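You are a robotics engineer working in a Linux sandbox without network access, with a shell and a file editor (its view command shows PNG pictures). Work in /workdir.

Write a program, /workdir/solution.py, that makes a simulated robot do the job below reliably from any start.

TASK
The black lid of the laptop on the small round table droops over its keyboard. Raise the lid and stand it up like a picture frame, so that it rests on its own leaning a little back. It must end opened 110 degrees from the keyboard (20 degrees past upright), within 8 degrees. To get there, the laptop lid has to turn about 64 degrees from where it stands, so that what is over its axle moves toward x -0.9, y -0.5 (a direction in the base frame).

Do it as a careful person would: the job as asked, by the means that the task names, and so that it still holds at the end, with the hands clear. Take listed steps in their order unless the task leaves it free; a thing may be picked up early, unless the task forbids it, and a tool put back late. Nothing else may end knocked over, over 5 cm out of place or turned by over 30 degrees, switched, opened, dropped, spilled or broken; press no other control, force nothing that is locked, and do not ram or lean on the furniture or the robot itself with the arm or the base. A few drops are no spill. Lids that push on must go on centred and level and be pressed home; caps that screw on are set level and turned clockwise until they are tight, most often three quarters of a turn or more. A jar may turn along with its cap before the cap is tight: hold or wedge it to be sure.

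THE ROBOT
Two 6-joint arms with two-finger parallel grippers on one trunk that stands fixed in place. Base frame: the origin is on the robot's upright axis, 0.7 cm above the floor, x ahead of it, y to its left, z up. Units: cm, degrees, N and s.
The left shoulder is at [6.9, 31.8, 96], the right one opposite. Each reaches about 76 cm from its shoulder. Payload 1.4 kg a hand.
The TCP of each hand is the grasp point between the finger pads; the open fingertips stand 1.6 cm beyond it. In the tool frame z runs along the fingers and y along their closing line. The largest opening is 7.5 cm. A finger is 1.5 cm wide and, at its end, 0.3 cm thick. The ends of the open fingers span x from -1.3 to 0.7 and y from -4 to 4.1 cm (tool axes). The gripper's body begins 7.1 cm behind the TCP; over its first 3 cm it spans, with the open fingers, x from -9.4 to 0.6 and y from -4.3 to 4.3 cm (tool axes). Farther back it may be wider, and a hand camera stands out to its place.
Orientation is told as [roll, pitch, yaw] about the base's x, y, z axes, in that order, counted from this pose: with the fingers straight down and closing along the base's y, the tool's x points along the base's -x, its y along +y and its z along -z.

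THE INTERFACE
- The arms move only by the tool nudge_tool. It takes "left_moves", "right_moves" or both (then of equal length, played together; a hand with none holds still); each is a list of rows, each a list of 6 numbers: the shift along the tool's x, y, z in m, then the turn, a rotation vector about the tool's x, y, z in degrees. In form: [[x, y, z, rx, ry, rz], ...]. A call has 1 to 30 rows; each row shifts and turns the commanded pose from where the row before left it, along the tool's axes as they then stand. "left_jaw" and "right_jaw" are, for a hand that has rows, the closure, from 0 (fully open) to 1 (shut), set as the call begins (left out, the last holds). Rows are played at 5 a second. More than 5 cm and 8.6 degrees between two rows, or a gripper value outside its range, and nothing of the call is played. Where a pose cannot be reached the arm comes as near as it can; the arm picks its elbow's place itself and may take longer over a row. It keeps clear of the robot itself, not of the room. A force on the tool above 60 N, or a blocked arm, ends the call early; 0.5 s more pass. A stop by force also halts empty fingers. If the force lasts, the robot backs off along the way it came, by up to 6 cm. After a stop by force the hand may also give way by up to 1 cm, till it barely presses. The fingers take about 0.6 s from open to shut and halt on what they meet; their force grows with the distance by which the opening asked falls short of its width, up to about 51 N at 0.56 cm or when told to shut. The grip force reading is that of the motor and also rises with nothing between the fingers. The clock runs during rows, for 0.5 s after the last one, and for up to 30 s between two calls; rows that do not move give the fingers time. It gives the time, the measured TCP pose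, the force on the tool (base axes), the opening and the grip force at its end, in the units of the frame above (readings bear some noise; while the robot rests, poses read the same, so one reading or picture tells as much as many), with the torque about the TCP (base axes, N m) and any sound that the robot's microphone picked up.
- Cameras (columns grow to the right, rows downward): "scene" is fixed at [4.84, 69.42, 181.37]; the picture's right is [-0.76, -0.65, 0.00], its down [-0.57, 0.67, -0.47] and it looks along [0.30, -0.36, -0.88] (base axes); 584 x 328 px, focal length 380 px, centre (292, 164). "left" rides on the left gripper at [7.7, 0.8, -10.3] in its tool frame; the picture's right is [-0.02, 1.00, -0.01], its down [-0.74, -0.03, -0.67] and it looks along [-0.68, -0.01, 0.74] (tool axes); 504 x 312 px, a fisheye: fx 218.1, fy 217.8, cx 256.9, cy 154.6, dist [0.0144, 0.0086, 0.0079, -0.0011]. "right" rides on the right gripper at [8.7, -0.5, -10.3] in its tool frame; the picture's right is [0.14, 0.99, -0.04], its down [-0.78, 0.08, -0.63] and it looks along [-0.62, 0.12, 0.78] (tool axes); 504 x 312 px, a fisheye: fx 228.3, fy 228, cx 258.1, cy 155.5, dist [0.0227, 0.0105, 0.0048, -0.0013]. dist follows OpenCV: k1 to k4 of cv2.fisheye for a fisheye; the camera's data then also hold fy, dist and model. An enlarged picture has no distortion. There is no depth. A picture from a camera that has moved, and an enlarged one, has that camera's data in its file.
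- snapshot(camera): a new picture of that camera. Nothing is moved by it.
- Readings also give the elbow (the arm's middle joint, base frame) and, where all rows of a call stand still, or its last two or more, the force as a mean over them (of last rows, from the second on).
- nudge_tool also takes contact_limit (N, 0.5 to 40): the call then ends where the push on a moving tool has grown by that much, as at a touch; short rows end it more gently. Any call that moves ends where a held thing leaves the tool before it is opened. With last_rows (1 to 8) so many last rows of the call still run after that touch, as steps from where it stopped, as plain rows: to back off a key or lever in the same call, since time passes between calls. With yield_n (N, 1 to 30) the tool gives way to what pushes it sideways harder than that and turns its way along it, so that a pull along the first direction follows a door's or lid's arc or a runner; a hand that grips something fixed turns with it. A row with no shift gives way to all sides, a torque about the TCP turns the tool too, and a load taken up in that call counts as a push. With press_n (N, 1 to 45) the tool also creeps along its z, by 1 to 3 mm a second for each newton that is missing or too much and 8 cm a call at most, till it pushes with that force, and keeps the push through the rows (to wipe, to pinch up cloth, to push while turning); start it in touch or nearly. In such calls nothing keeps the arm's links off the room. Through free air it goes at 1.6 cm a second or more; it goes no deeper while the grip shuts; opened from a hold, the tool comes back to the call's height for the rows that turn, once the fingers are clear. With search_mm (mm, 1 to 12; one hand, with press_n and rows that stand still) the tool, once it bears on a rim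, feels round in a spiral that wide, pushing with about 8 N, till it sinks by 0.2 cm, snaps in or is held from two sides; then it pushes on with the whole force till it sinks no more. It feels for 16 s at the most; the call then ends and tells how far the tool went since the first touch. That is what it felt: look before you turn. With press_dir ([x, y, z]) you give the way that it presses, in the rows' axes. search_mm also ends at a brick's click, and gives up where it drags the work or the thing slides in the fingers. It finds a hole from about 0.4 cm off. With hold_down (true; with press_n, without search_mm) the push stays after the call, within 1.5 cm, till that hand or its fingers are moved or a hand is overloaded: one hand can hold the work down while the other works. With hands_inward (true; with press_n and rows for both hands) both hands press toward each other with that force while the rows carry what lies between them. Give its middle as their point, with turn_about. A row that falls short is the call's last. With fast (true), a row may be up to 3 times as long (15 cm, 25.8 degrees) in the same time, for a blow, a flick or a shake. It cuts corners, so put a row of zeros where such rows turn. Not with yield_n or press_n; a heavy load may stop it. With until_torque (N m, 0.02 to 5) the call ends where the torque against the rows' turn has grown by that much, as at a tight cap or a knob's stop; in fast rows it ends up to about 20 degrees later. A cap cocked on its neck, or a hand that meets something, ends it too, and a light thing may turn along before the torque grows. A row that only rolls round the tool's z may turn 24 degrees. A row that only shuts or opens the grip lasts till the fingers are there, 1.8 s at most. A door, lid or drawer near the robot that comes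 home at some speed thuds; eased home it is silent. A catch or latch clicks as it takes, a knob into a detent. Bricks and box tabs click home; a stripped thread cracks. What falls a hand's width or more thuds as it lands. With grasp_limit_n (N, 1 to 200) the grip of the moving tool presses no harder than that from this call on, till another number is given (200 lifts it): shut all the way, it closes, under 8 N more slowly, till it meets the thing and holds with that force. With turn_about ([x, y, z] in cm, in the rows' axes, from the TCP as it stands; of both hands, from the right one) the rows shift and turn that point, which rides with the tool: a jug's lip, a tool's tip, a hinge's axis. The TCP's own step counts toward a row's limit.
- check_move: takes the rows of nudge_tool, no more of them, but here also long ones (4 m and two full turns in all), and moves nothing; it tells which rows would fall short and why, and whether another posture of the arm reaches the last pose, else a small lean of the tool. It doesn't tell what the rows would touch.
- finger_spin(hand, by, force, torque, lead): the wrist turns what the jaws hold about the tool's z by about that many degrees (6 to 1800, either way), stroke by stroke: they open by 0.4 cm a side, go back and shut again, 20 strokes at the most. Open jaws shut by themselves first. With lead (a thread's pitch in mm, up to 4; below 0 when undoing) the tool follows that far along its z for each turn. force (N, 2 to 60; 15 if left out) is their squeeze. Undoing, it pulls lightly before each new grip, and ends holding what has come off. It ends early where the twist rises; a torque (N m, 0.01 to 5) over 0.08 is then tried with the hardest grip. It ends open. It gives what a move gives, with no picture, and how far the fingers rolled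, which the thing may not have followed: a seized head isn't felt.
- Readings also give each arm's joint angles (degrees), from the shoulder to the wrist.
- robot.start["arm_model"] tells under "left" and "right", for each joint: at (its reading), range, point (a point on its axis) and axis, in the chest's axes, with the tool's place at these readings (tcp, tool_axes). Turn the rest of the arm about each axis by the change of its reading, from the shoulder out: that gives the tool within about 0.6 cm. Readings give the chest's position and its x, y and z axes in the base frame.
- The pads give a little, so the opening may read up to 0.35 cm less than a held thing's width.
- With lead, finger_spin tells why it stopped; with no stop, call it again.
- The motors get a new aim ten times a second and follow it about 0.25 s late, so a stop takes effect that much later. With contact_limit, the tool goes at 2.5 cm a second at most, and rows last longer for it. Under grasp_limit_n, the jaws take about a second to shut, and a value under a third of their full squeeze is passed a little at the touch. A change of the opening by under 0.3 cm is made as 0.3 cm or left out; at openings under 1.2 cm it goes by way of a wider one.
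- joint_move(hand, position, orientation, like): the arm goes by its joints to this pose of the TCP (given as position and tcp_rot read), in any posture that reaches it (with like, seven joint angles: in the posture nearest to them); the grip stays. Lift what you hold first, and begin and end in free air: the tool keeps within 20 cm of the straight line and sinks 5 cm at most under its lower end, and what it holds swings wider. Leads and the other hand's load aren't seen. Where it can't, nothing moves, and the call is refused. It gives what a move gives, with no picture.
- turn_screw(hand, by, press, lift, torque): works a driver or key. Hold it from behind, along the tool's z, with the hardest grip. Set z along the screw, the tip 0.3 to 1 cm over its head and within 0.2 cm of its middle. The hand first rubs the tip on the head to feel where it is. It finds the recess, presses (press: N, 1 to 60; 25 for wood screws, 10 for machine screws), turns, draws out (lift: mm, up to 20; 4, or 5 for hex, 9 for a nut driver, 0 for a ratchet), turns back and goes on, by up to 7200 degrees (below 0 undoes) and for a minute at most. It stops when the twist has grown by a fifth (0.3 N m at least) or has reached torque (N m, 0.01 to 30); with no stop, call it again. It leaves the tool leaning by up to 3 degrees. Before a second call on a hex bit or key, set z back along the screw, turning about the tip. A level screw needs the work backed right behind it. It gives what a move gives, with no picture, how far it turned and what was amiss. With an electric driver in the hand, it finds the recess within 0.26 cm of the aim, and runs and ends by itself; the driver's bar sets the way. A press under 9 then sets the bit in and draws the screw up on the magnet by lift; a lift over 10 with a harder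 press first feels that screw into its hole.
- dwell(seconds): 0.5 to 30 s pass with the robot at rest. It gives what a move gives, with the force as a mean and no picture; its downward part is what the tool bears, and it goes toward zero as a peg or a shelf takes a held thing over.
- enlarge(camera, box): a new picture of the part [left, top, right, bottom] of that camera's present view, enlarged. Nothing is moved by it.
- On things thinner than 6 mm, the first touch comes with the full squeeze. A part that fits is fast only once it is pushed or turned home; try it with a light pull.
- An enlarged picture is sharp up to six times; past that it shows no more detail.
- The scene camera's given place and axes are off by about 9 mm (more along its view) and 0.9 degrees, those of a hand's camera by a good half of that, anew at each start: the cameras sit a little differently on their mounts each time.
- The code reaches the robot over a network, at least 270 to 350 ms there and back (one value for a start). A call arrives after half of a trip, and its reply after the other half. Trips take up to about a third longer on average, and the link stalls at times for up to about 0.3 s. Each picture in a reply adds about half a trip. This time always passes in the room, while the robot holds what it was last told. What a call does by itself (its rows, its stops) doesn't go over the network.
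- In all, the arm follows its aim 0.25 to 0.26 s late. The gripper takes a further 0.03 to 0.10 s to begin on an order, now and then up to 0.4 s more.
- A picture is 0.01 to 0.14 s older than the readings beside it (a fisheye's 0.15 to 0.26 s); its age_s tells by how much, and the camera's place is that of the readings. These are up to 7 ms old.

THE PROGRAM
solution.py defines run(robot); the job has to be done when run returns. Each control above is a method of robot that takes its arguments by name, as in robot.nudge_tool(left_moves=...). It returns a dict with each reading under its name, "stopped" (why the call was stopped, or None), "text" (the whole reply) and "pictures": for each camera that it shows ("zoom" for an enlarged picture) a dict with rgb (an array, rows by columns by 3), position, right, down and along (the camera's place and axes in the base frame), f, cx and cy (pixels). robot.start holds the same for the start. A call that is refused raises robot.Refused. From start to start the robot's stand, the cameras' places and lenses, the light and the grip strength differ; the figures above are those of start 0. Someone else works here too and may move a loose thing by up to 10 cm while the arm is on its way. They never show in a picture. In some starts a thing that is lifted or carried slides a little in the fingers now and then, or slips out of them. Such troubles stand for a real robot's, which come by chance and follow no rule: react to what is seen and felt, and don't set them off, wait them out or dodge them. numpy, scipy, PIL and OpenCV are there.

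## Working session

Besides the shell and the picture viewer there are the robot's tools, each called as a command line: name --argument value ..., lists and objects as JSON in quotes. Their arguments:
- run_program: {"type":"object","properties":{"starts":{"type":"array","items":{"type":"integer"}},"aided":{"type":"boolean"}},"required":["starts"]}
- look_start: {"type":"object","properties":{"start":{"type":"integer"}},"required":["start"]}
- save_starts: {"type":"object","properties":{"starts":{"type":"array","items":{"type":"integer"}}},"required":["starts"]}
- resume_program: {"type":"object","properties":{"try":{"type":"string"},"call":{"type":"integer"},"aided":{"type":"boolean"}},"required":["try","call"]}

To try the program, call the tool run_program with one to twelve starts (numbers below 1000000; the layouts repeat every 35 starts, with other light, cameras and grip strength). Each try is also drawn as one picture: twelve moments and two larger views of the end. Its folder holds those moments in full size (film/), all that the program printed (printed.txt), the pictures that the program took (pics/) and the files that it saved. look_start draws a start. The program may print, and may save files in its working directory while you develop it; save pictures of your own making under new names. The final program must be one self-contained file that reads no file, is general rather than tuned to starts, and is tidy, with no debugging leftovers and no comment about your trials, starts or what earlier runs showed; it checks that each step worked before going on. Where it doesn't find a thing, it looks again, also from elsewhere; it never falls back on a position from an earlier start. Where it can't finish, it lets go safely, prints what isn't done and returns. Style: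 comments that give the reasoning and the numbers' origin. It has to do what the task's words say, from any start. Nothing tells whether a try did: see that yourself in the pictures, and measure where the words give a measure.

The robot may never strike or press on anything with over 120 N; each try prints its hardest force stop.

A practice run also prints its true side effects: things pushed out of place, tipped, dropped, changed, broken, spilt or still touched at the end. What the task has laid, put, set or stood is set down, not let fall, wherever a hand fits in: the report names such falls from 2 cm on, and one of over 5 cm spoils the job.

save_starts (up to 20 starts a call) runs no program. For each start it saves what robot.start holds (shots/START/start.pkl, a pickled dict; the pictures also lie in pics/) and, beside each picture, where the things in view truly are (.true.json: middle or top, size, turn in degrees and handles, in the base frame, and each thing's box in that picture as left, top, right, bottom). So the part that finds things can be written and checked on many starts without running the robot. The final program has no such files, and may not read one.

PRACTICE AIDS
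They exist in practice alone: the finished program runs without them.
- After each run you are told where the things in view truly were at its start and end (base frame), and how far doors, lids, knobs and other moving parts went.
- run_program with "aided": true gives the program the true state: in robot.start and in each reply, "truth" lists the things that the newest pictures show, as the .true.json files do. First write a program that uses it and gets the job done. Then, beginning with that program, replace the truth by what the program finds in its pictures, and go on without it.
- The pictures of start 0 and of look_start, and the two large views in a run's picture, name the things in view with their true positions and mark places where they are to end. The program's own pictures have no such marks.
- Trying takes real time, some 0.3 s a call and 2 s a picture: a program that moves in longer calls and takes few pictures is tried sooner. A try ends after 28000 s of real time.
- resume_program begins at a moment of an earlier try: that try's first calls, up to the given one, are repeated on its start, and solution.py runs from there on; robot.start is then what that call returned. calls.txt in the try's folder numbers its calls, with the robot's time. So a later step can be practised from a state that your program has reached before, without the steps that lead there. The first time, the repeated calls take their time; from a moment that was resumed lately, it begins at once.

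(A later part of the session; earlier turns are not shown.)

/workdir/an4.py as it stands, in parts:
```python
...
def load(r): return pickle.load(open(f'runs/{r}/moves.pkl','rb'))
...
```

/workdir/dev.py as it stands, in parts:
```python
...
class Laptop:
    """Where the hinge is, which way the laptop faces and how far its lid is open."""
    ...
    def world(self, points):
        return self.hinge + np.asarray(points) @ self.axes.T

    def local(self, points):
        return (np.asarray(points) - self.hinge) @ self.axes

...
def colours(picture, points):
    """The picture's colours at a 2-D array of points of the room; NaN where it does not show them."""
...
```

run_program --starts '[58,45,70,71,72,73,74,75,76,77,78,79]' --aided true

```text
start 58: the program ran to its end; ended at 425 s after 234 calls; force stops 0; side effects: none; picture: runs/047_start58/film.png
truly, at the start (base frame, cm): laptop lid middle [60.1, -1.8, 83.6], turned to 48.0 degrees (shut 0.0, open 130.0); parts carton middle [55.0, 30.7, 78.4], turned 114.0 degrees; parts box lid middle [53.0, 20.0, 78.1], turned 101.0 degrees; small parts box middle [53.0, 20.0, 75.8], turned 101.0 degrees; adapter lead middle [60.9, -23.4, 73.7]; laptop cable plug middle [59.9, -17.4, 74.2], turned 173.0 degrees; small screwdriver middle [33.5, -2.2, 74.1], turned 146.0 degrees; small screwdriver middle [29.2, 7.1, 74.1], turned -43.0 degrees; water bottle middle [68.7, 19.2, 87.0], turned 142.0 degrees; bottle cap middle [68.7, 19.2, 101.9], turned 142.0 degrees; laptop middle [64.4, -2.3, 74.2], turned 173.0 degrees; usb cable middle [72.3, -11.6, 74.0]
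truly, at the end (base frame, cm): laptop lid middle [45.3, 0.7, 85.2], turned to 110.5 degrees (shut 0.0, open 130.0); bottle cap middle [68.7, 19.2, 101.9], turned 142.0 degrees; adapter lead middle [54.8, -23.5, 73.9]; laptop cable plug middle [55.3, -17.1, 74.2], turned 169.0 degrees; parts box lid middle [53.0, 20.0, 78.1], turned 101.0 degrees; water bottle middle [68.7, 19.2, 87.0], turned 142.0 degrees; usb adapter middle [57.4, -28.1, 70.3], turned -1.0 degrees
truly, parts that move: laptop lid turns from 0 (shut) to 130 (open) degrees: 48 at the start, 47.7 to 110.6 on the way, 110.5 at the end; laptop power key slides from 0 (shut) to 1 (open) mm: -0 at the start, -0 to -0 on the way, -0 at the end
Done: the lid stands at 111 degrees.
T37 48(0 0)0|W 48(0 0)0|59(0 0)-3|D-2 58(-8 0)-2|D-4 58(-12 0)-2|P 58(-12 0)-2|110(-13 1)1|G 110(-13 1)1|110(-4 -1)-2|G 110(-4 -1)-2|110(-3 -1)-5| err 0.9 0.2 1.0 1.2 1.8 sh 0.64 cpu 64

start 45: the program ran to its end; ended at 444 s after 248 calls; force stops 0; side effects: none; picture: runs/047_start45/film.png
truly, at the start (base frame, cm): laptop lid middle [63.5, 1.9, 84.4], turned to 51.0 degrees (shut 0.0, open 130.0); parts carton middle [53.9, 34.1, 78.6], turned 126.0 degrees; parts box lid middle [56.4, 24.5, 78.6], turned 101.0 degrees; small parts box middle [56.4, 24.5, 76.3], turned 101.0 degrees; small screwdriver middle [31.6, 15.4, 74.5], turned -86.0 degrees; adapter lead middle [65.2, -19.7, 74.2]; small screwdriver middle [38.2, 3.6, 74.5], turned 146.0 degrees; water bottle middle [72.3, 26.3, 87.5], turned 123.0 degrees; bottle cap middle [72.3, 26.3, 102.3], turned 123.0 degrees; laptop middle [68.3, 1.4, 74.6], turned 174.0 degrees
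truly, at the end (base frame, cm): laptop lid middle [50.0, 2.6, 85.7], turned to 110.3 degrees (shut 0.0, open 130.0); bottle cap middle [72.3, 26.3, 102.3], turned 123.0 degrees; laptop cable plug middle [61.3, -14.3, 74.7], turned 173.0 degrees; adapter lead middle [61.7, -20.5, 74.1]; parts box lid middle [56.4, 24.5, 78.6], turned 101.0 degrees; water bottle middle [72.3, 26.3, 87.5], turned 123.0 degrees; laptop power key middle [59.2, 13.9, 75.5], slid to -0.0 (shut 0.0, open 0.1)
truly, parts that move: laptop lid turns from 0 (shut) to 130 (open) degrees: 51 at the start, 50.6 to 110.5 on the way, 110.3 at the end; laptop power key slides from 0 (shut) to 1 (open) mm: -0 at the start, -0 to -0 on the way, -0 at the end
Done: the lid stands at 111 degrees.
T29 51(0 0)0|W 51(0 0)0|59(1 0)-3|D+0 58(-8 0)2|D-4 58(-12 -1)2|P 58(-12 -1)2|59(-14 0)7|P 59(-14 0)7|110(-15 0)11|G 110(-15 0)11|110(-2 -1)-1| err 0.2 0.7 0.2 0.4 0.6 sh 0.62 cpu 64

start 70: the program ran to its end; ended at 276 s after 163 calls; force stops 0; side effects: usb cable was pushed out of place; picture: runs/047_start70/film.png
truly, at the start (base frame, cm): laptop lid middle [54.3, 36.7, 83.3], turned to 46.4 degrees (shut 0.0, open 130.0); parts carton middle [35.3, 61.0, 78.2], turned 170.0 degrees; parts box lid middle [34.1, 50.2, 78.0], turned 127.0 degrees; small parts box middle [34.1, 50.2, 75.7], turned 127.0 degrees; water bottle middle [49.2, 60.5, 86.9], turned 95.0 degrees; bottle cap middle [49.2, 60.5, 101.8], turned 95.0 degrees; small screwdriver middle [23.1, 29.1, 74.0], turned -65.0 degrees; supplies carton middle [66.2, -37.1, 60.9], turned 131.0 degrees
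truly, at the end (base frame, cm): laptop lid middle [41.9, 29.1, 85.1], turned to 111.4 degrees (shut 0.0, open 130.0); bottle cap middle [49.2, 60.5, 101.8], turned 95.0 degrees; parts box lid middle [34.1, 50.2, 78.0], turned 127.0 degrees; laptop cable plug middle [60.7, 21.0, 74.1], turned -154.0 degrees; adapter lead middle [63.9, 15.7, 73.3]; water bottle middle [49.2, 60.5, 86.9], turned 95.0 degrees; laptop power key middle [43.7, 43.7, 74.9], slid to -0.0 (shut 0.0, open 0.1)
truly, parts that move: laptop lid turns from 0 (shut) to 130 (open) degrees: 46.4 at the start, 45.9 to 111.6 on the way, 111.4 at the end; laptop power key slides from 0 (shut) to 1 (open) mm: -0 at the start, -0 to -0 on the way, -0 at the end
Done: the lid stands at 112 degrees.
T8 46(0 0)0|L+0 46(0 0)0|46(-5 0)-4|L+1 46(-5 0)-4|46(-13 0)-4|L+1 46(-13 0)-4|46(-16 1)-5|P 46(-16 1)-5|111(-17 1)-6|G 111(-17 1)-6|111(-3 -2)-3| err 1.1 0.7 0.9 1.2 4.5 sh 0.64 cpu 55

start 71: the program ran to its end; ended at 194 s after 105 calls; force stops 0; side effects: none; picture: runs/047_start71/film.png
truly, at the start (base frame, cm): laptop lid middle [59.5, -9.8, 85.4], turned to 62.9 degrees (shut 0.0, open 130.0); parts carton middle [59.4, 22.8, 78.1], turned 93.0 degrees; laptop cable plug middle [59.5, -25.8, 74.5], turned 165.0 degrees; adapter lead middle [59.6, -31.9, 74.0]; parts box lid middle [57.4, 12.2, 78.3], turned 99.0 degrees; small parts box middle [57.4, 12.2, 76.1], turned 99.0 degrees; small screwdriver middle [33.9, 4.4, 74.4], turned -121.0 degrees; small screwdriver middle [32.5, -1.7, 74.4], turned 71.0 degrees; laptop middle [66.1, -11.6, 74.4], turned 165.0 degrees; usb cable middle [72.5, -22.5, 74.2]; water bottle middle [72.9, 11.6, 87.3], turned 109.0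 degrees; bottle cap middle [72.9, 11.6, 102.1], turned 109.0 degrees
truly, at the end (base frame, cm): laptop lid middle [50.6, -7.4, 85.4], turned to 112.0 degrees (shut 0.0, open 130.0); bottle cap middle [72.9, 11.6, 102.1], turned 109.0 degrees; laptop cable plug middle [59.6, -25.9, 74.5], turned 165.0 degrees; adapter lead middle [59.7, -31.9, 74.0]; parts box lid middle [57.4, 12.2, 78.3], turned 99.0 degrees; water bottle middle [72.9, 11.6, 87.3], turned 109.0 degrees; laptop power key middle [61.7, 2.4, 75.3], slid to -0.0 (shut 0.0, open 0.1)
truly, parts that move: laptop lid turns from 0 (shut) to 130 (open) degrees: 62.9 at the start, 62.6 to 112 on the way, 112 at the end; laptop power key slides from 0 (shut) to 1 (open) mm: -0 at the start, -0 to -0 on the way, -0 at the end
Done: the lid stands at 112 degrees.
T17 63(0 0)0|W 63(0 0)0|70(0 0)1|P 70(0 0)1|112(0 0)1| err 0.2 0.4 0.1 0.6 0.6 sh 0.80 cpu 29

start 72: the program ran to its end; ended at 194 s after 103 calls; force stops 0; side effects: none; picture: runs/047_start72/film.png
truly, at the start (base frame, cm): laptop lid middle [55.1, -2.6, 86.1], turned to 62.3 degrees (shut 0.0, open 130.0); parts carton middle [52.1, 30.3, 79.6], turned 106.0 degrees; parts box lid middle [52.8, 19.7, 79.1], turned 96.0 degrees; small parts box middle [52.8, 19.7, 76.8], turned 96.0 degrees; adapter lead middle [55.3, -24.7, 74.7]; small screwdriver middle [30.2, 12.9, 75.2], turned -124.0 degrees; usb adapter middle [59.6, -27.9, 71.5], turned 7.0 degrees; small screwdriver middle [32.6, -3.1, 75.2], turned 127.0 degrees; water bottle middle [68.9, 19.3, 88.0], turned 139.0 degrees; bottle cap middle [68.9, 19.3, 102.9], turned 139.0 degrees; usb cable middle [67.7, -16.5, 75.0]; laptop middle [61.6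, -4.3, 75.2], turned 165.0 degrees
truly, at the end (base frame, cm): laptop lid middle [46.2, -0.3, 86.2], turned to 111.7 degrees (shut 0.0, open 130.0); bottle cap middle [68.9, 19.3, 102.9], turned 139.0 degrees; laptop cable plug middle [55.4, -18.6, 75.2], turned 165.0 degrees; adapter lead middle [55.4, -24.7, 74.7]; parts box lid middle [52.8, 19.7, 79.1], turned 96.0 degrees; water bottle middle [68.9, 19.3, 88.0], turned 139.0 degrees; usb adapter middle [59.5, -27.9, 71.2], turned 2.0 degrees; usb cable middle [68.1, -16.5, 74.9]
truly, parts that move: laptop lid turns from 0 (shut) to 130 (open) degrees: 62.3 at the start, 60.3 to 111.7 on the way, 111.7 at the end
Done: the lid stands at 113 degrees.
T12 62(0 0)0|W 62(0 0)0|64(0 0)1|P 64(0 0)1|112(0 0)1| err 0.9 0.6 0.5 0.3 1.1 sh 0.73 cpu 30

start 73: the program ran to its end; ended at 838 s after 489 calls; force stops 0; side effects: cable plug on the floor; usb cable on the floor; usb cable was pushed out of place; picture: runs/047_start73/film.png
truly, at the start (base frame, cm): laptop lid middle [58.7, -4.1, 85.5], turned to 60.4 degrees (shut 0.0, open 130.0); parts carton middle [57.6, 28.2, 78.8], turned 101.0 degrees; parts box lid middle [56.1, 18.8, 78.7], turned 89.0 degrees; adapter lead middle [58.3, -26.2, 74.3]; small parts box middle [56.1, 18.8, 76.4], turned 89.0 degrees; laptop cable plug middle [58.2, -20.1, 74.8], turned 164.0 degrees; usb adapter middle [62.6, -29.4, 71.1], turned 6.0 degrees; small screwdriver middle [34.7, -2.1, 74.8], turned 104.0 degrees; small screwdriver middle [27.8, 4.3, 74.8], turned -59.0 degrees; water bottle middle [71.2, 16.3, 87.6], turned 93.0 degrees; usb cable middle [69.6, -17.1, 74.9]; bottle cap middle [71.2, 16.3, 102.5], turned 93.0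 degrees; laptop middle [64.9, -5.9, 74.8], turned 164.0 degrees
truly, at the end (base frame, cm): laptop lid middle [46.9, -1.8, 85.6], turned to 113.6 degrees (shut 0.0, open 130.0); bottle cap middle [71.2, 16.3, 102.5], turned 93.0 degrees; adapter lead middle [57.1, -26.1, 74.2]; laptop cable plug middle [57.3, -19.8, 74.8], turned 168.0 degrees; parts box lid middle [56.1, 18.8, 78.7], turned 89.0 degrees; water bottle middle [71.2, 16.3, 87.6], turned 93.0 degrees
truly, parts that move: laptop lid turns from 0 (shut) to 130 (open) degrees: 60.4 at the start, 54.5 to 113.6 on the way, 113.6 at the end
A step was halted: stopped in row 3 (right hand): the held thing left the tool; the commanded pose is now the measured one
Done: the lid stands at 114 degrees.
T31 60(0 0)0|W 60(0 0)0|D+0 59(0 0)1|D+0 58(-2 0)3|D+0 56(-2 0)3|D+0 56(-2 0)3|P 55(-2 0)3|58(-2 0)4|P 58(-2 0)4|86(-2 0)4|P 86(-2 0)4|P 86(-2 0)4|114(-2 0)4| err 1.7 0.3 0.4 0.5 0.8 sh 0.75 cpu 89

start 74: the program ran to its end; ended at 324 s after 181 calls; force stops 0; side effects: none; picture: runs/047_start74/film.png
truly, at the start (base frame, cm): laptop lid middle [61.3, -0.5, 83.5], turned to 49.4 degrees (shut 0.0, open 130.0); parts carton middle [54.3, 31.7, 77.9], turned 108.0 degrees; parts box lid middle [54.0, 21.9, 77.9], turned 94.0 degrees; small parts box middle [54.0, 21.9, 75.6], turned 94.0 degrees; small screwdriver middle [32.3, 10.9, 73.9], turned -91.0 degrees; adapter lead middle [61.9, -22.1, 73.5]; water bottle middle [67.9, 21.8, 86.8], turned 90.0 degrees; small screwdriver middle [34.9, 2.6, 73.9], turned 77.0 degrees; bottle cap middle [67.9, 21.8, 101.7], turned 90.0 degrees; usb cable middle [72.7, -12.2, 73.9]; laptop middle [65.8, -1.2, 74.0], turned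 172.0 degrees
truly, at the end (base frame, cm): laptop lid middle [47.0, 1.0, 84.8], turned to 113.3 degrees (shut 0.0, open 130.0); bottle cap middle [67.9, 21.8, 101.7], turned 90.0 degrees; laptop cable plug middle [58.2, -16.4, 74.0], turned 171.0 degrees; adapter lead middle [58.3, -22.7, 73.5]; water bottle middle [67.9, 21.8, 86.8], turned 90.0 degrees; parts box lid middle [54.0, 21.9, 77.9], turned 94.0 degrees; usb adapter middle [61.7, -26.2, 69.5], turned -3.0 degrees
truly, parts that move: laptop lid turns from 0 (shut) to 130 (open) degrees: 49.4 at the start, 49.1 to 113.3 on the way, 113.3 at the end; laptop power key slides from 0 (shut) to 1 (open) mm: -0 at the start, -0 to -0 on the way, -0 at the end
Done: the lid stands at 113 degrees.
T41 49(0 0)0|W 49(0 0)0|59(0 -1)-5|D-2 58(-10 0)1|P 58(-10 0)1|113(-11 0)2|G 113(-11 0)2|113(-2 -1)-1| err 0.6 0.5 0.3 1.0 1.0 sh 0.70 cpu 48

start 75: the program ran to its end; ended at 464 s after 249 calls; force stops 0; side effects: usb cable was pushed out of place; picture: runs/047_start75/film.png
truly, at the start (base frame, cm): laptop lid middle [58.7, 5.0, 84.9], turned to 51.5 degrees (shut 0.0, open 130.0); parts carton middle [47.8, 35.6, 78.8], turned 116.0 degrees; parts box lid middle [51.5, 26.9, 79.0], turned 126.0 degrees; small parts box middle [51.5, 26.9, 76.8], turned 126.0 degrees; small screwdriver middle [26.5, 17.1, 75.1], turned -46.0 degrees; water bottle middle [67.0, 28.9, 88.0], turned 143.0 degrees; adapter lead middle [60.7, -16.6, 74.6]; small screwdriver middle [31.8, 4.7, 75.1], turned 44.0 degrees; bottle cap middle [67.0, 28.9, 102.8], turned 143.0 degrees; laptop middle [63.6, 4.6, 75.1], turned 175.0 degrees; supplies carton middle [28.4, -63.0, 62.0], turned 98.0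 degrees
truly, at the end (base frame, cm): laptop lid middle [45.9, 5.7, 86.3], turned to 109.0 degrees (shut 0.0, open 130.0); bottle cap middle [67.0, 28.9, 102.8], turned 143.0 degrees; adapter lead middle [57.9, -17.0, 74.7]; laptop cable plug middle [57.7, -10.7, 75.2], turned 173.0 degrees; parts box lid middle [51.5, 26.9, 79.0], turned 126.0 degrees; water bottle middle [67.0, 28.9, 88.0], turned 143.0 degrees; usb adapter middle [60.2, -20.5, 70.1], turned 3.0 degrees
truly, parts that move: laptop lid turns from 0 (shut) to 130 (open) degrees: 51.5 at the start, 51.2 to 109.3 on the way, 109 at the end; laptop power key slides from 0 (shut) to 1 (open) mm: -0 at the start, -0 to -0 on the way, -0 at the end
Done: the lid stands at 110 degrees.
T26 52(0 0)0|W 52(0 0)0|65(0 0)-1|P 65(0 0)-1|66(-1 0)-1|D-4 66(-6 -1)3|D-4 66(-10 -2)6|P 66(-10 -2)6|109(-10 -2)7|G 109(-10 -2)7|109(-2 0)1| err 0.7 0.5 0.7 0.6 1.5 sh 0.74 cpu 65

start 76: the program ran to its end; ended at 199 s after 103 calls; force stops 0; side effects: none; picture: runs/047_start76/film.png
truly, at the start (base frame, cm): laptop lid middle [57.8, 0.8, 86.0], turned to 64.7 degrees (shut 0.0, open 130.0); parts carton middle [49.5, 31.5, 78.9], turned 115.0 degrees; parts box lid middle [52.5, 22.2, 78.8], turned 100.0 degrees; small parts box middle [52.5, 22.2, 76.5], turned 100.0 degrees; small screwdriver middle [28.2, 12.4, 74.8], turned -104.0 degrees; adapter lead middle [62.1, -21.1, 74.4]; water bottle middle [69.7, 21.0, 87.7], turned 104.0 degrees; small screwdriver middle [34.4, 2.1, 74.8], turned 83.0 degrees; usb adapter middle [66.9, -23.5, 71.2], turned 17.0 degrees; bottle cap middle [69.7, 21.0, 102.6], turned 104.0 degrees; usb cable middle [72.8, -9.7, 74.7]; laptop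 middle [64.9, 0.1, 74.9], turned 175.0 degrees
truly, at the end (base frame, cm): laptop lid middle [48.3, 1.6, 85.7], turned to 113.6 degrees (shut 0.0, open 130.0); bottle cap middle [69.7, 21.0, 102.6], turned 104.0 degrees; laptop cable plug middle [60.8, -15.0, 74.9], turned 175.0 degrees; adapter lead middle [62.1, -21.0, 74.4]; parts box lid middle [52.5, 22.2, 78.8], turned 100.0 degrees; water bottle middle [69.7, 21.0, 87.7], turned 104.0 degrees; laptop power key middle [57.8, 13.2, 75.7], slid to -0.0 (shut 0.0, open 0.1)
truly, parts that move: laptop lid turns from 0 (shut) to 130 (open) degrees: 64.7 at the start, 64.5 to 113.6 on the way, 113.6 at the end; laptop power key slides from 0 (shut) to 1 (open) mm: -0 at the start, -0 to -0 on the way, -0 at the end
Done: the lid stands at 113 degrees.
T12 65(0 0)0|W 65(0 0)0|69(0 0)0|P 69(0 0)0|114(0 0)1| err 0.4 0.3 0.5 1.1 1.6 sh 0.73 cpu 31

start 77: the program ran to its end; ended at 338 s after 194 calls; force stops 0; side effects: none; picture: runs/047_start77/film.png
truly, at the start (base frame, cm): laptop lid middle [54.4, 40.1, 84.6], turned to 46.4 degrees (shut 0.0, open 130.0); parts carton middle [29.3, 61.7, 79.8], turned 145.0 degrees; parts box lid middle [34.8, 53.8, 79.4], turned 125.0 degrees; small parts box middle [34.8, 53.8, 77.1], turned 125.0 degrees; water bottle middle [46.7, 64.6, 88.3], turned -176.0 degrees; bottle cap middle [46.7, 64.6, 103.1], turned -176.0 degrees; small screwdriver middle [22.8, 32.6, 75.4], turned -34.0 degrees; supplies carton middle [65.7, -33.7, 62.3], turned 131.0 degrees
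truly, at the end (base frame, cm): laptop lid middle [42.2, 33.3, 86.6], turned to 109.2 degrees (shut 0.0, open 130.0); bottle cap middle [46.7, 64.6, 103.1], turned -176.0 degrees; laptop cable plug middle [61.0, 25.8, 75.5], turned -152.0 degrees; adapter lead middle [64.3, 20.4, 75.2]; parts box lid middle [34.8, 53.8, 79.4], turned 125.0 degrees; water bottle middle [46.7, 64.6, 88.3], turned -176.0 degrees; laptop power key middle [43.1, 47.8, 76.3], slid to -0.0 (shut 0.0, open 0.1)
truly, parts that move: laptop lid turns from 0 (shut) to 130 (open) degrees: 46.4 at the start, 45.4 to 114 on the way, 109.2 at the end; laptop power key slides from 0 (shut) to 1 (open) mm: -0 at the start, -0 to -0 on the way, -0 at the end
Done: the lid stands at 110 degrees.
T5 46(0 0)0|L+0 46(0 0)0|46(-3 0)-1|L+0 46(-3 0)-1|48(-10 -1)-2|L+1 48(-10 -1)-2|52(-17 -1)-2|L+1 52(-17 -1)-2|53(-18 0)-1|P 53(-18 0)-1|110(-18 0)-1|G 110(-18 0)-1|109(-2 0)0| err 1.0 0.5 0.4 0.7 1.4 sh 0.62 cpu 66

start 78: the program ran to its end; ended at 451 s after 264 calls; force stops 0; side effects: none; picture: runs/047_start78/film.png
truly, at the start (base frame, cm): laptop lid middle [62.9, -11.0, 85.1], turned to 50.5 degrees (shut 0.0, open 130.0); laptop cable plug middle [60.7, -26.5, 75.5], turned 164.0 degrees; adapter lead middle [60.8, -32.6, 75.0]; small screwdriver middle [39.6, -6.1, 75.4], turned 140.0 degrees; parts carton middle [62.7, 21.1, 79.6], turned 75.0 degrees; parts box lid middle [60.1, 11.9, 79.4], turned 77.0 degrees; small parts box middle [60.1, 11.9, 77.1], turned 77.0 degrees; usb adapter middle [64.8, -35.9, 71.4], turned 6.0 degrees; small screwdriver middle [34.8, 1.3, 75.4], turned -67.0 degrees; laptop middle [67.5, -12.3, 75.5], turned 164.0 degrees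; water bottle middle [75.0, 11.0, 88.3], turned 54.0 degrees; usb cable middle [77.4, -24.0, 74.4]; bottle cap middle [75.0, 11.0, 103.1], turned 54.0 degrees
truly, at the end (base frame, cm): laptop lid middle [49.7, -7.1, 86.3], turned to 112.7 degrees (shut 0.0, open 130.0); bottle cap middle [75.0, 11.0, 103.1], turned 54.0 degrees; adapter lead middle [58.8, -31.9, 75.3]; laptop cable plug middle [59.0, -25.6, 75.5], turned 165.0 degrees; usb adapter middle [62.5, -36.4, 72.4], turned 17.0 degrees
truly, parts that move: laptop lid turns from 0 (shut) to 130 (open) degrees: 50.5 at the start, 50.2 to 117.9 on the way, 112.7 at the end; laptop power key slides from 0 (shut) to 1 (open) mm: -0 at the start, -0 to -0 on the way, -0 at the end
A step was halted: the right arm has not got where it was sent
A step was halted: the left arm has not got where it was sent
Done: the lid stands at 113 degrees.
T58 50(0 0)0|W 50(0 0)0|66(0 0)-1|D+0 64(-7 0)13|P 64(-7 0)13|116(-7 0)12|P 116(-7 0)12|G 112(-6 0)12|G 112(-6 0)12|113(-2 0)1| err 0.8 0.6 0.3 1.0 2.0 sh 0.60 cpu 58

start 79: the program ran to its end; ended at 286 s after 164 calls; force stops 0; side effects: none; picture: runs/047_start79/film.png
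truly, at the start (base frame, cm): laptop lid middle [51.5, 39.7, 86.0], turned to 64.4 degrees (shut 0.0, open 130.0); parts carton middle [32.9, 65.9, 78.8], turned 93.0 degrees; parts box lid middle [35.8, 55.4, 78.8], turned 122.0 degrees; small parts box middle [35.8, 55.4, 76.6], turned 122.0 degrees; water bottle middle [43.4, 62.5, 87.8], turned 131.0 degrees; bottle cap middle [43.4, 62.5, 102.6], turned 131.0 degrees; small screwdriver middle [22.6, 30.7, 74.8], turned -13.0 degrees; supplies carton middle [65.2, -32.8, 61.8], turned 131.0 degrees; small screwdriver middle [26.5, 25.9, 74.8], turned 169.0 degrees
truly, at the end (base frame, cm): laptop lid middle [42.0, 33.7, 86.2], turned to 107.8 degrees (shut 0.0, open 130.0); bottle cap middle [43.4, 62.5, 102.6], turned 131.0 degrees; laptop cable plug middle [60.5, 25.9, 75.0], turned -152.0 degrees; water bottle middle [43.4, 62.5, 87.8], turned 131.0 degrees; adapter lead middle [63.8, 20.5, 74.4]; parts box lid middle [35.8, 55.4, 78.8], turned 122.0 degrees
truly, parts that move: laptop lid turns from 0 (shut) to 130 (open) degrees: 64.4 at the start, 64.4 to 109.7 on the way, 107.8 at the end; laptop power key slides from 0 (shut) to 1 (open) mm: -0 at the start, -0 to -0 on the way, -0 at the end
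Done: the lid stands at 108 degrees.
T9 64(0 0)0|L+0 64(0 0)0|65(-3 0)2|L-1 65(-3 0)2|65(-11 -2)-1|L+0 65(-11 -2)-1|65(-19 -2)0|P 65(-19 -2)0|109(-20 -2)1|G 109(-20 -2)1|108(-3 -1)-1| err 0.3 0.9 0.6 0.6 0.4 sh 0.64 cpu 56
```

View /workdir/runs/047_start75/film.png

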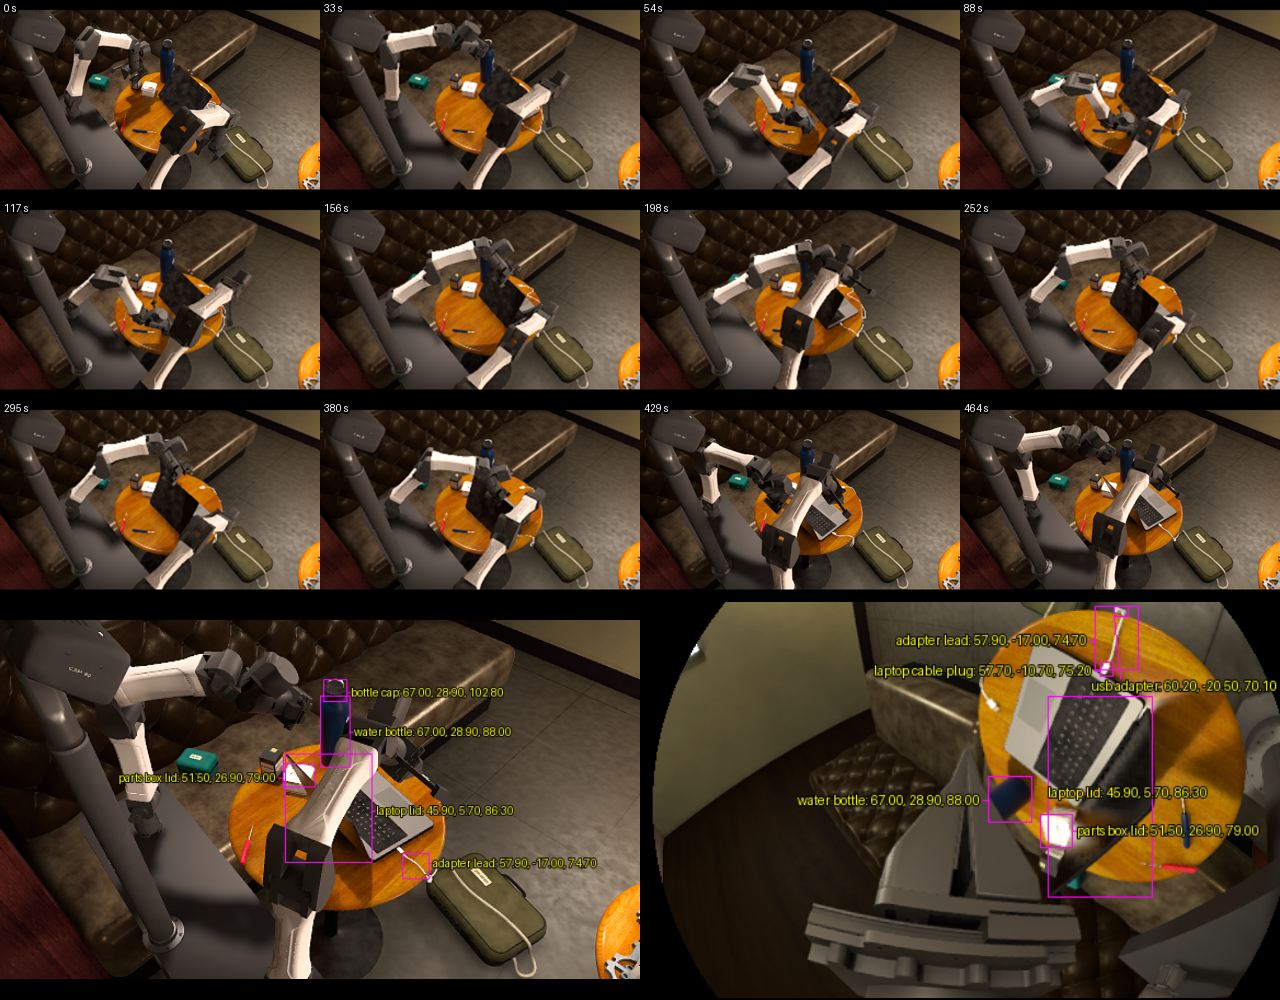

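View /workdir/runs/047_start73/film.png

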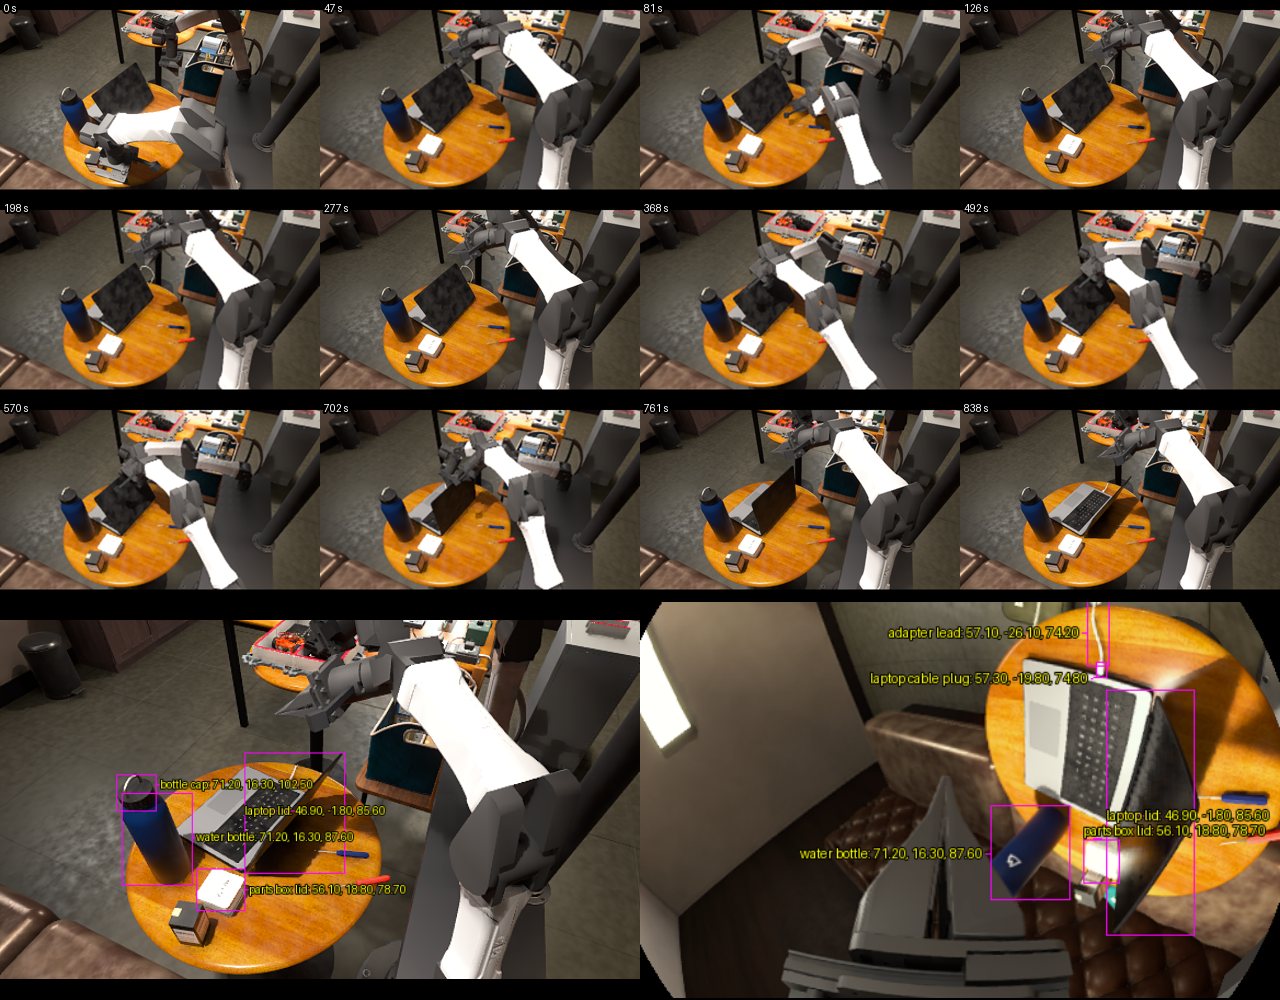

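```bash
cd /workdir && cat > an12.py <<'EOF'
import pickle,glob,numpy as np,sys,dev
np.set_printoptions(precision=0,suppress=True,linewidth=200)
for d in sys.argv[1:]:
    data=pickle.load(open('runs/'+d+'/data.pkl','rb'));print(d)
    H=dev.Laptop.of(data[0]['true']);last=None
    for i,x in enumerate(data):
        g={e['name']:e for t in x['things'] for e in (t or [])}
        L=dev.Laptop.of(x['true']);dd=H.local(L.world(dev.CENTRE))-dev.CENTRE
        s='lap %.0f %.0f y%.0f'%(dd[0],dd[1],L.yaw-H.yaw)
        if 'usb cable' in g:
            c=g['usb cable'];s+=' c %s | %s'%(' '.join('%.1f'%v for v in H.local(c['centre'])),' ; '.join('%.0f %.0f %.0f'%tuple(p) for p in H.local(c['corners'])))
        for n in g:
            if 'cable plug'==n: s+=' plug %s'%H.local(g[n]['centre'])
        if s!=last: print(' ',i,s)
        last=s
EOF
python an12.py 047_start75 047_start73 047_start70 047_start74
```

```text
047_start75
  0 lap 0 0 y0 c 22.5 -7.0 -1.1 | 17 -23 -6 ; 18 -23 -6 ; 28 8 -1 ; 18 5 0
  3 lap 0 -0 y-1
  4 lap 0 -0 y-1 c 26.1 -10.2 -4.8 | 15 -24 -7 ; 15 -24 -8 ; 32 3 -1 ; 29 7 -1
  5 lap -1 -0 y-1
  6 lap -1 -0 y-1 c 25.9 -10.3 -4.8 | 15 -24 -7 ; 15 -24 -8 ; 32 3 -1 ; 29 7 -1
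  7 lap -6 -1 y3
  8 lap -6 -1 y3 c 24.2 -11.6 -9.9 | 12 -25 -10 ; 12 -25 -8 ; 34 2 -3 ; 29 6 -1
  9 lap -10 -2 y6
  10 lap -10 -2 y6 c 22.9 -12.0 -9.6 | 9 -26 -10 ; 9 -26 -8 ; 34 2 -3 ; 29 6 -1
  11 lap -10 -2 y7
  13 lap -2 -0 y1
047_start73
  0 lap -0 -0 y0 c 19.1 -9.5 -0.6 | 17 -23 -6 ; 22 -18 -5 ; 27 2 -1 ; 14 1 0
  3 lap -0 -0 y0 c 8.1 -24.6 19.9 | 5 -28 4 ; 5 -28 4 ; 11 -22 16 ; 9 -22 35
  4 lap -0 -0 y0 c 13.2 -24.3 -5.5 | 8 -25 -22 ; 8 -26 5 ; 21 -22 -2 ; 21 -20 -6
  5 lap -0 0 y1 c 7.5 -24.5 19.2 | 5 -28 3 ; 5 -28 3 ; 10 -22 16 ; 8 -22 34
  6 lap -0 0 y1 c 12.9 -24.2 -5.9 | 7 -25 -23 ; 8 -26 4 ; 20 -22 -2 ; 20 -20 -6
  7 lap -2 0 y3 c 6.4 -24.7 18.8 | 4 -28 2 ; 4 -28 3 ; 10 -22 15 ; 10 -22 16
  8 lap -2 0 y3 c 13.2 -24.3 -6.0 | 8 -26 -23 ; 9 -26 4 ; 20 -22 -3 ; 20 -21 -6
  9 lap -2 0 y3 c 6.4 -25.0 19.1 | 4 -29 2 ; 4 -29 3 ; 10 -22 15 ; 10 -22 16
  10 lap -2 0 y3 c 13.0 -24.4 -6.1 | 8 -26 -23 ; 8 -26 4 ; 20 -22 -2 ; 20 -21 -6
  11 lap -2 0 y3 c 6.6 -24.9 18.8 | 4 -28 2 ; 4 -28 3 ; 10 -22 14 ; 10 -22 16
  12 lap -2 0 y3 c 12.8 -24.9 -5.4 | 8 -27 -23 ; 8 -27 -22 ; 20 -22 -2 ; 20 -21 -6
  13 lap -2 0 y4 c 7.3 -24.6 19.0 | 5 -29 2 ; 5 -29 3 ; 10 -22 14 ; 10 -22 16
  14 lap -2 0 y4 c 13.0 -25.1 -5.7 | 8 -27 -23 ; 9 -27 4 ; 20 -23 -1 ; 20 -21 -6
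  15 lap -2 0 y4 c 5.3 -25.1 19.4 | 3 -29 3 ; 3 -29 4 ; 9 -23 14 ; 9 -22 17
  16 lap -2 0 y4
047_start70
  0 lap -0 -0 y0
  2 lap -0 -0 y0 c 20.2 -9.4 -0.9 | 17 -23 -6 ; 23 -17 -4 ; 25 4 -1 ; 13 -0 0
  3 lap -5 -0 y-4
  4 lap -5 -0 y-4 c 18.3 -11.1 -0.9 | 12 -25 -4 ; 18 -22 -5 ; 25 4 -1 ; 14 -0 0
  5 lap -13 0 y-4
  6 lap -13 0 y-4 c 15.5 -12.8 -1.3 | 3 -26 -2 ; 8 -26 -4 ; 25 4 -1 ; 25 4 -1
  7 lap -16 1 y-5
  8 lap -16 1 y-5 c 13.9 -13.3 -1.2 | -0 -26 -2 ; 4 -26 -3 ; 25 1 -1 ; 25 3 -1
  9 lap -17 1 y-6
  11 lap -3 -2 y-3
047_start74
  0 lap -0 -0 y0 c 19.9 -10.1 -0.8 | 17 -23 -6 ; 23 -18 -4 ; 25 4 -1 ; 14 -1 0
  3 lap -0 -1 y-5 c 19.7 -10.8 -1.1 | 15 -24 -6 ; 22 -19 -5 ; 26 3 -1 ; 15 -1 0
  5 lap -10 0 y1
  6 lap -10 0 y1 c 17.5 -11.9 -1.5 | 8 -26 -3 ; 12 -25 -5 ; 26 3 -1 ; 15 -1 -1
  7 lap -11 0 y2
  9 lap -2 -1 y-1
```

```bash
cd /workdir && sed -n 1,22p runs/047_start73/log.txt | cut -c1-110; grep -E "^seated" runs/047_start73/log.txt; sed -n 4,30p runs/047_start75/log.txt | cut -c1-110; cat > sh1.py <<'EOF'
import pickle,sys,numpy as np,dev,cv2
# top-down rectified views: args run:index:camera
ims=[]
for a in sys.argv[2:]:
    d,i,c=a.split(':');data=pickle.load(open('runs/'+d+'/data.pkl','rb'));x=data[int(i)]
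    H=dev.Laptop.of(data[0]['true']);f,h=np.mgrid[40:-4:-.125,18:-34:-.125]
    im=np.nan_to_num(dev.colours(x['pics'][c],H.world(np.dstack([f,h,0*f-.7])))).clip(0,255).astype(np.uint8).copy()
    cv2.putText(im,a[4:],(3,12),0,.45,(0,255,0),1);ims.append(im)
while len(ims)%3: ims.append(ims[0]*0)
cv2.imwrite(sys.argv[1],np.vstack([np.hstack(ims[i:i+3]) for i in range(0,len(ims),3)])[...,::-1])
EOF
python sh1.py pics/cab1.png 047_start73:1:right 047_start75:1:right 047_start75:3:right 047_start70:1:right 047_start70:9:left 047_start70:11:left
```

```text
sight 60(0 0)0 err [ 1.3 -0.2 -0.3  0.2  0.7] shares [0.74 0.79 0.85]
sight 60(0 0)0 err [ 1.5 -0.2 -0.4  0.1  0.7] shares [0.79 0.75 0.87]
sight 60(0 0)0 err [ 1.5 -0.2 -0.4  0.2  0.7] shares [0.8  0.88]
seated st 0 f 145 h -113 z 14 w0.0 0.0 F [-3.  4. -3.] [-6. -0. 16.]
wedge s 360 heave 0 sh 100 lag 2 f 2 h -4 z -2 w0.0 2.4 F [-4.  3.  7.] [ 4. -0. 13.]
wedge s 380 heave 1 sh 100 lag 0 f -2 h -1 z -1 w0.0 3.2 F [-4.  2.  7.] [ 6. -1. 12.]
wedge s 400 heave 1 sh 100 lag -0 f -3 h -1 z -3 w0.0 4.0 F [-4.  2.  8.] [-4.  1. 11.]
wedge s 420 heave 1 sh 100 lag 2 f 2 h -1 z -2 w0.0 4.7 F [-6.  3.  8.] [ 5.  0. 13.]
wedge s 440 heave 1 sh 100 lag 0 f -1 h 2 z -2 w0.0 5.4 F [-5.  2.  6.] [ 3. -0. 12.]
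wedge s 460 heave 1 sh 100 lag 1 f -1 h 2 z -2 w0.0 6.1 F [-4.  2.  8.] [ 4.  0. 12.]
wedge s 480 heave 2 sh 100 lag -1 f -3 h -0 z -2 w0.0 6.8 F [-5.  2.  8.] [-7.  1. 12.]
wedge s 500 heave 1 sh 100 lag 3 f 3 h -1 z -2 w0.0 7.5 F [-5.  3.  7.] [ 4. -0. 12.]
wedge s 520 heave 2 sh 100 lag 5 f 4 h -3 z -3 w0.0 7.5 F [-5.  2.  8.] [ 3. -0. 13.]
wedge s 540 heave 4 sh 100 lag 7 f 7 h -4 z -2 w0.0 7.4 F [-5.  4.  8.] [ 8. -1. 11.]
wedge s 560 heave 6 sh 100 lag 8 f 8 h -5 z -2 w0.0 7.4 F [-4.  1.  7.] [ 3. -1. 12.]
wedge s 560 heave 8 sh 100 lag 8 f 7 h -5 z -2 w0.0 7.4 F [-6.  3.  6.] [ 8. -2. 13.]
wedge s 580 heave 10 sh 100 lag 10 f 7 h -5 z -3 w0.0 7.3 F [-10.   6.   6.] [14. -1. 14.]
wedge s 580 heave 13 sh 100 lag 10 f 9 h -6 z -2 w0.0 7.3 F [-12.   4.   7.] [12. -3. 15.]
wedge s 580 heave 16 sh 100 lag 10 f 8 h -5 z -3 w0.0 7.3 F [-13.   3.   4.] [10. -2. 17.]
wedge s 580 heave 19 sh 98 lag 10 f 9 h -5 z -3 w0.0 7.3 F [-15.   3.   4.] [18. -5. 17.]
wedge s 580 heave 20 sh 92 lag 10 f 8 h -5 z -3 w0.0 7.3 F [-16.   4.   4.] [18. -5. 17.]
wedge s 580 heave 21 sh 90 lag 10 f 9 h -5 z -2 w0.0 7.3 F [-17.   5.   5.] [16. -6. 17.]
seated st 0 f 145 h -113 z 14 w0.0 0.0 F [-3.  4. -3.] [-6. -0. 16.]
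seated st 0 f 147 h -114 z 15 w0.0 0.0 F [-1.  0. -2.] [-5. -2. 16.]
seated st 0 f 148 h -116 z 14 w0.0 0.0 F [ 4. -3.  4.] [-4. -1. 16.]
seated st 0 f 147 h -114 z 15 w0.0 0.0 F [ 3. -2.  2.] [-3. -2. 16.]
seated st 0 f 148 h -115 z 15 w0.0 0.0 F [ 3. -3.  3.] [-4. -2. 15.]
seated st -1 f 146 h -118 z 12 w0.0 0.0 F [ 1. -2.  0.] [ 2. -1. 16.]
seated st -1 f 147 h -117 z 12 w0.0 0.0 F [ 2. -2.  2.] [ 2. -1. 16.]
seated st -1 f 144 h -124 z 11 w0.0 0.0 F [ 2. -3.  2.] [ 4. -0. 15.]
seated st 0 f 146 h -112 z 8 w0.0 0.0 F [-2.  2. -2.] [-2. -1. 14.]
wedge s 260 heave 0 sh 100 lag -1 f -7 h -1 z -1 w0.0 0.0 F [-7.  3.  7.] [ 2.  0. 12.]
wedge s 280 heave 0 sh 100 lag 1 f -4 h -3 z -1 w0.0 0.0 F [-7.  3.  9.] [-4. -1. 12.]
wedge s 300 heave 0 sh 100 lag 5 f 5 h -5 z -1 w0.0 0.0 F [-8.  3.  8.] [-3. -0. 11.]
wedge s 320 heave 2 sh 100 lag 7 f 11 h -6 z 0 w0.0 0.8 F [-6.  1.  8.] [ 3.  1. 11.]
wedge s 340 heave 4 sh 100 lag 10 f 18 h -8 z 2 w0.0 1.6 F [-6.  2.  7.] [8. 2. 9.]
wedge s 340 heave 7 sh 100 lag 9 f 17 h -6 z 2 w0.0 1.6 F [-9.  3.  8.] [ 8.  0. 10.]
wedge s 340 heave 10 sh 100 lag 10 f 18 h -5 z 2 w0.0 1.6 F [-12.   4.   7.] [ 6. -3. 11.]
wedge s 340 heave 12 sh 100 lag 10 f 17 h -4 z 2 w0.0 1.6 F [-14.   3.   7.] [ 8. -2. 11.]
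wedge s 340 heave 15 sh 100 lag 7 f 16 h -3 z 3 w0.0 1.6 F [-16.   4.   7.] [ 6. -4. 11.]
wedge s 360 heave 18 sh 100 lag 0 f 3 h 5 z 4 w0.0 2.3 F [-19.   3.   7.] [13. -3. 11.]
wedge s 380 heave 18 sh 100 lag -19 f -38 h 16 z 10 w0.0 3.1 F [-16.   3.   6.] [ 0. -4. 16.]
wedge s 400 heave 14 sh 100 lag -16 f -31 h 16 z 10 w0.0 3.9 F [-14.   4.   8.] [ 2. -4. 16.]
wedge s 420 heave 10 sh 100 lag 7 f 5 h -3 z 3 w0.0 4.7 F [-12.   2.   8.] [ 7. -1. 14.]
wedge s 440 heave 12 sh 100 lag 16 f 14 h -9 z -1 w0.0 5.2 F [-13.   2.   6.] [11. -1. 13.]
wedge s 440 heave 15 sh 100 lag 16 f 15 h -9 z 0 w0.0 5.2 F [-15.   3.   7.] [10. -1. 13.]
wedge s 440 heave 18 sh 100 lag 12 f 11 h -6 z 0 w0.0 5.2 F [-17.   2.   9.] [12. -2. 14.]
wedge s 440 heave 21 sh 100 lag 12 f 12 h -6 z 2 w0.0 5.1 F [-21.   5.   8.] [10. -3. 14.]
wedge s 440 heave 24 sh 100 lag -2 f -10 h 4 z 3 w0.0 5.1 F [-22.   1.   6.] [ 5. -6. 17.]
wedge s 460 heave 23 sh 100 lag -9 f -18 h 11 z 5 w0.0 5.8 F [-23.   4.   8.] [ 6. -5. 18.]
wedge s 480 heave 21 sh 100 lag -5 f -12 h 10 z 6 w0.0 6.5 F [-22.   4.   9.] [ 7. -4. 17.]
wedge s 500 heave 19 sh 100 lag -2 f -6 h 8 z 7 w0.0 7.2 F [-20.   3.   9.] [ 7. -2. 17.]
wedge s 520 heave 19 sh 100 lag -1 f -6 h 7 z 8 w0.0 7.2 F [-20.   4.   8.] [ 8. -1. 18.]
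wedge s 540 heave 19 sh 100 lag -0 f -7 h 6 z 10 w0.0 7.2 F [-19.   3.   8.] [ 8.  1. 18.]
wedge s 560 heave 18 sh 100 lag 1 f -6 h 3 z 11 w0.0 7.2 F [-19.   4.   8.] [ 5. -1. 20.]
wedge s 580 heave 19 sh 100 lag -2 f -9 h 5 z 14 w0.0 7.2 F [-19.   3.   7.] [10. -0. 22.]
sight 65(0 0)-1 err [0.5 0.  0.7 0.3 1.1] shares [0.55 0.76 0.86]
```

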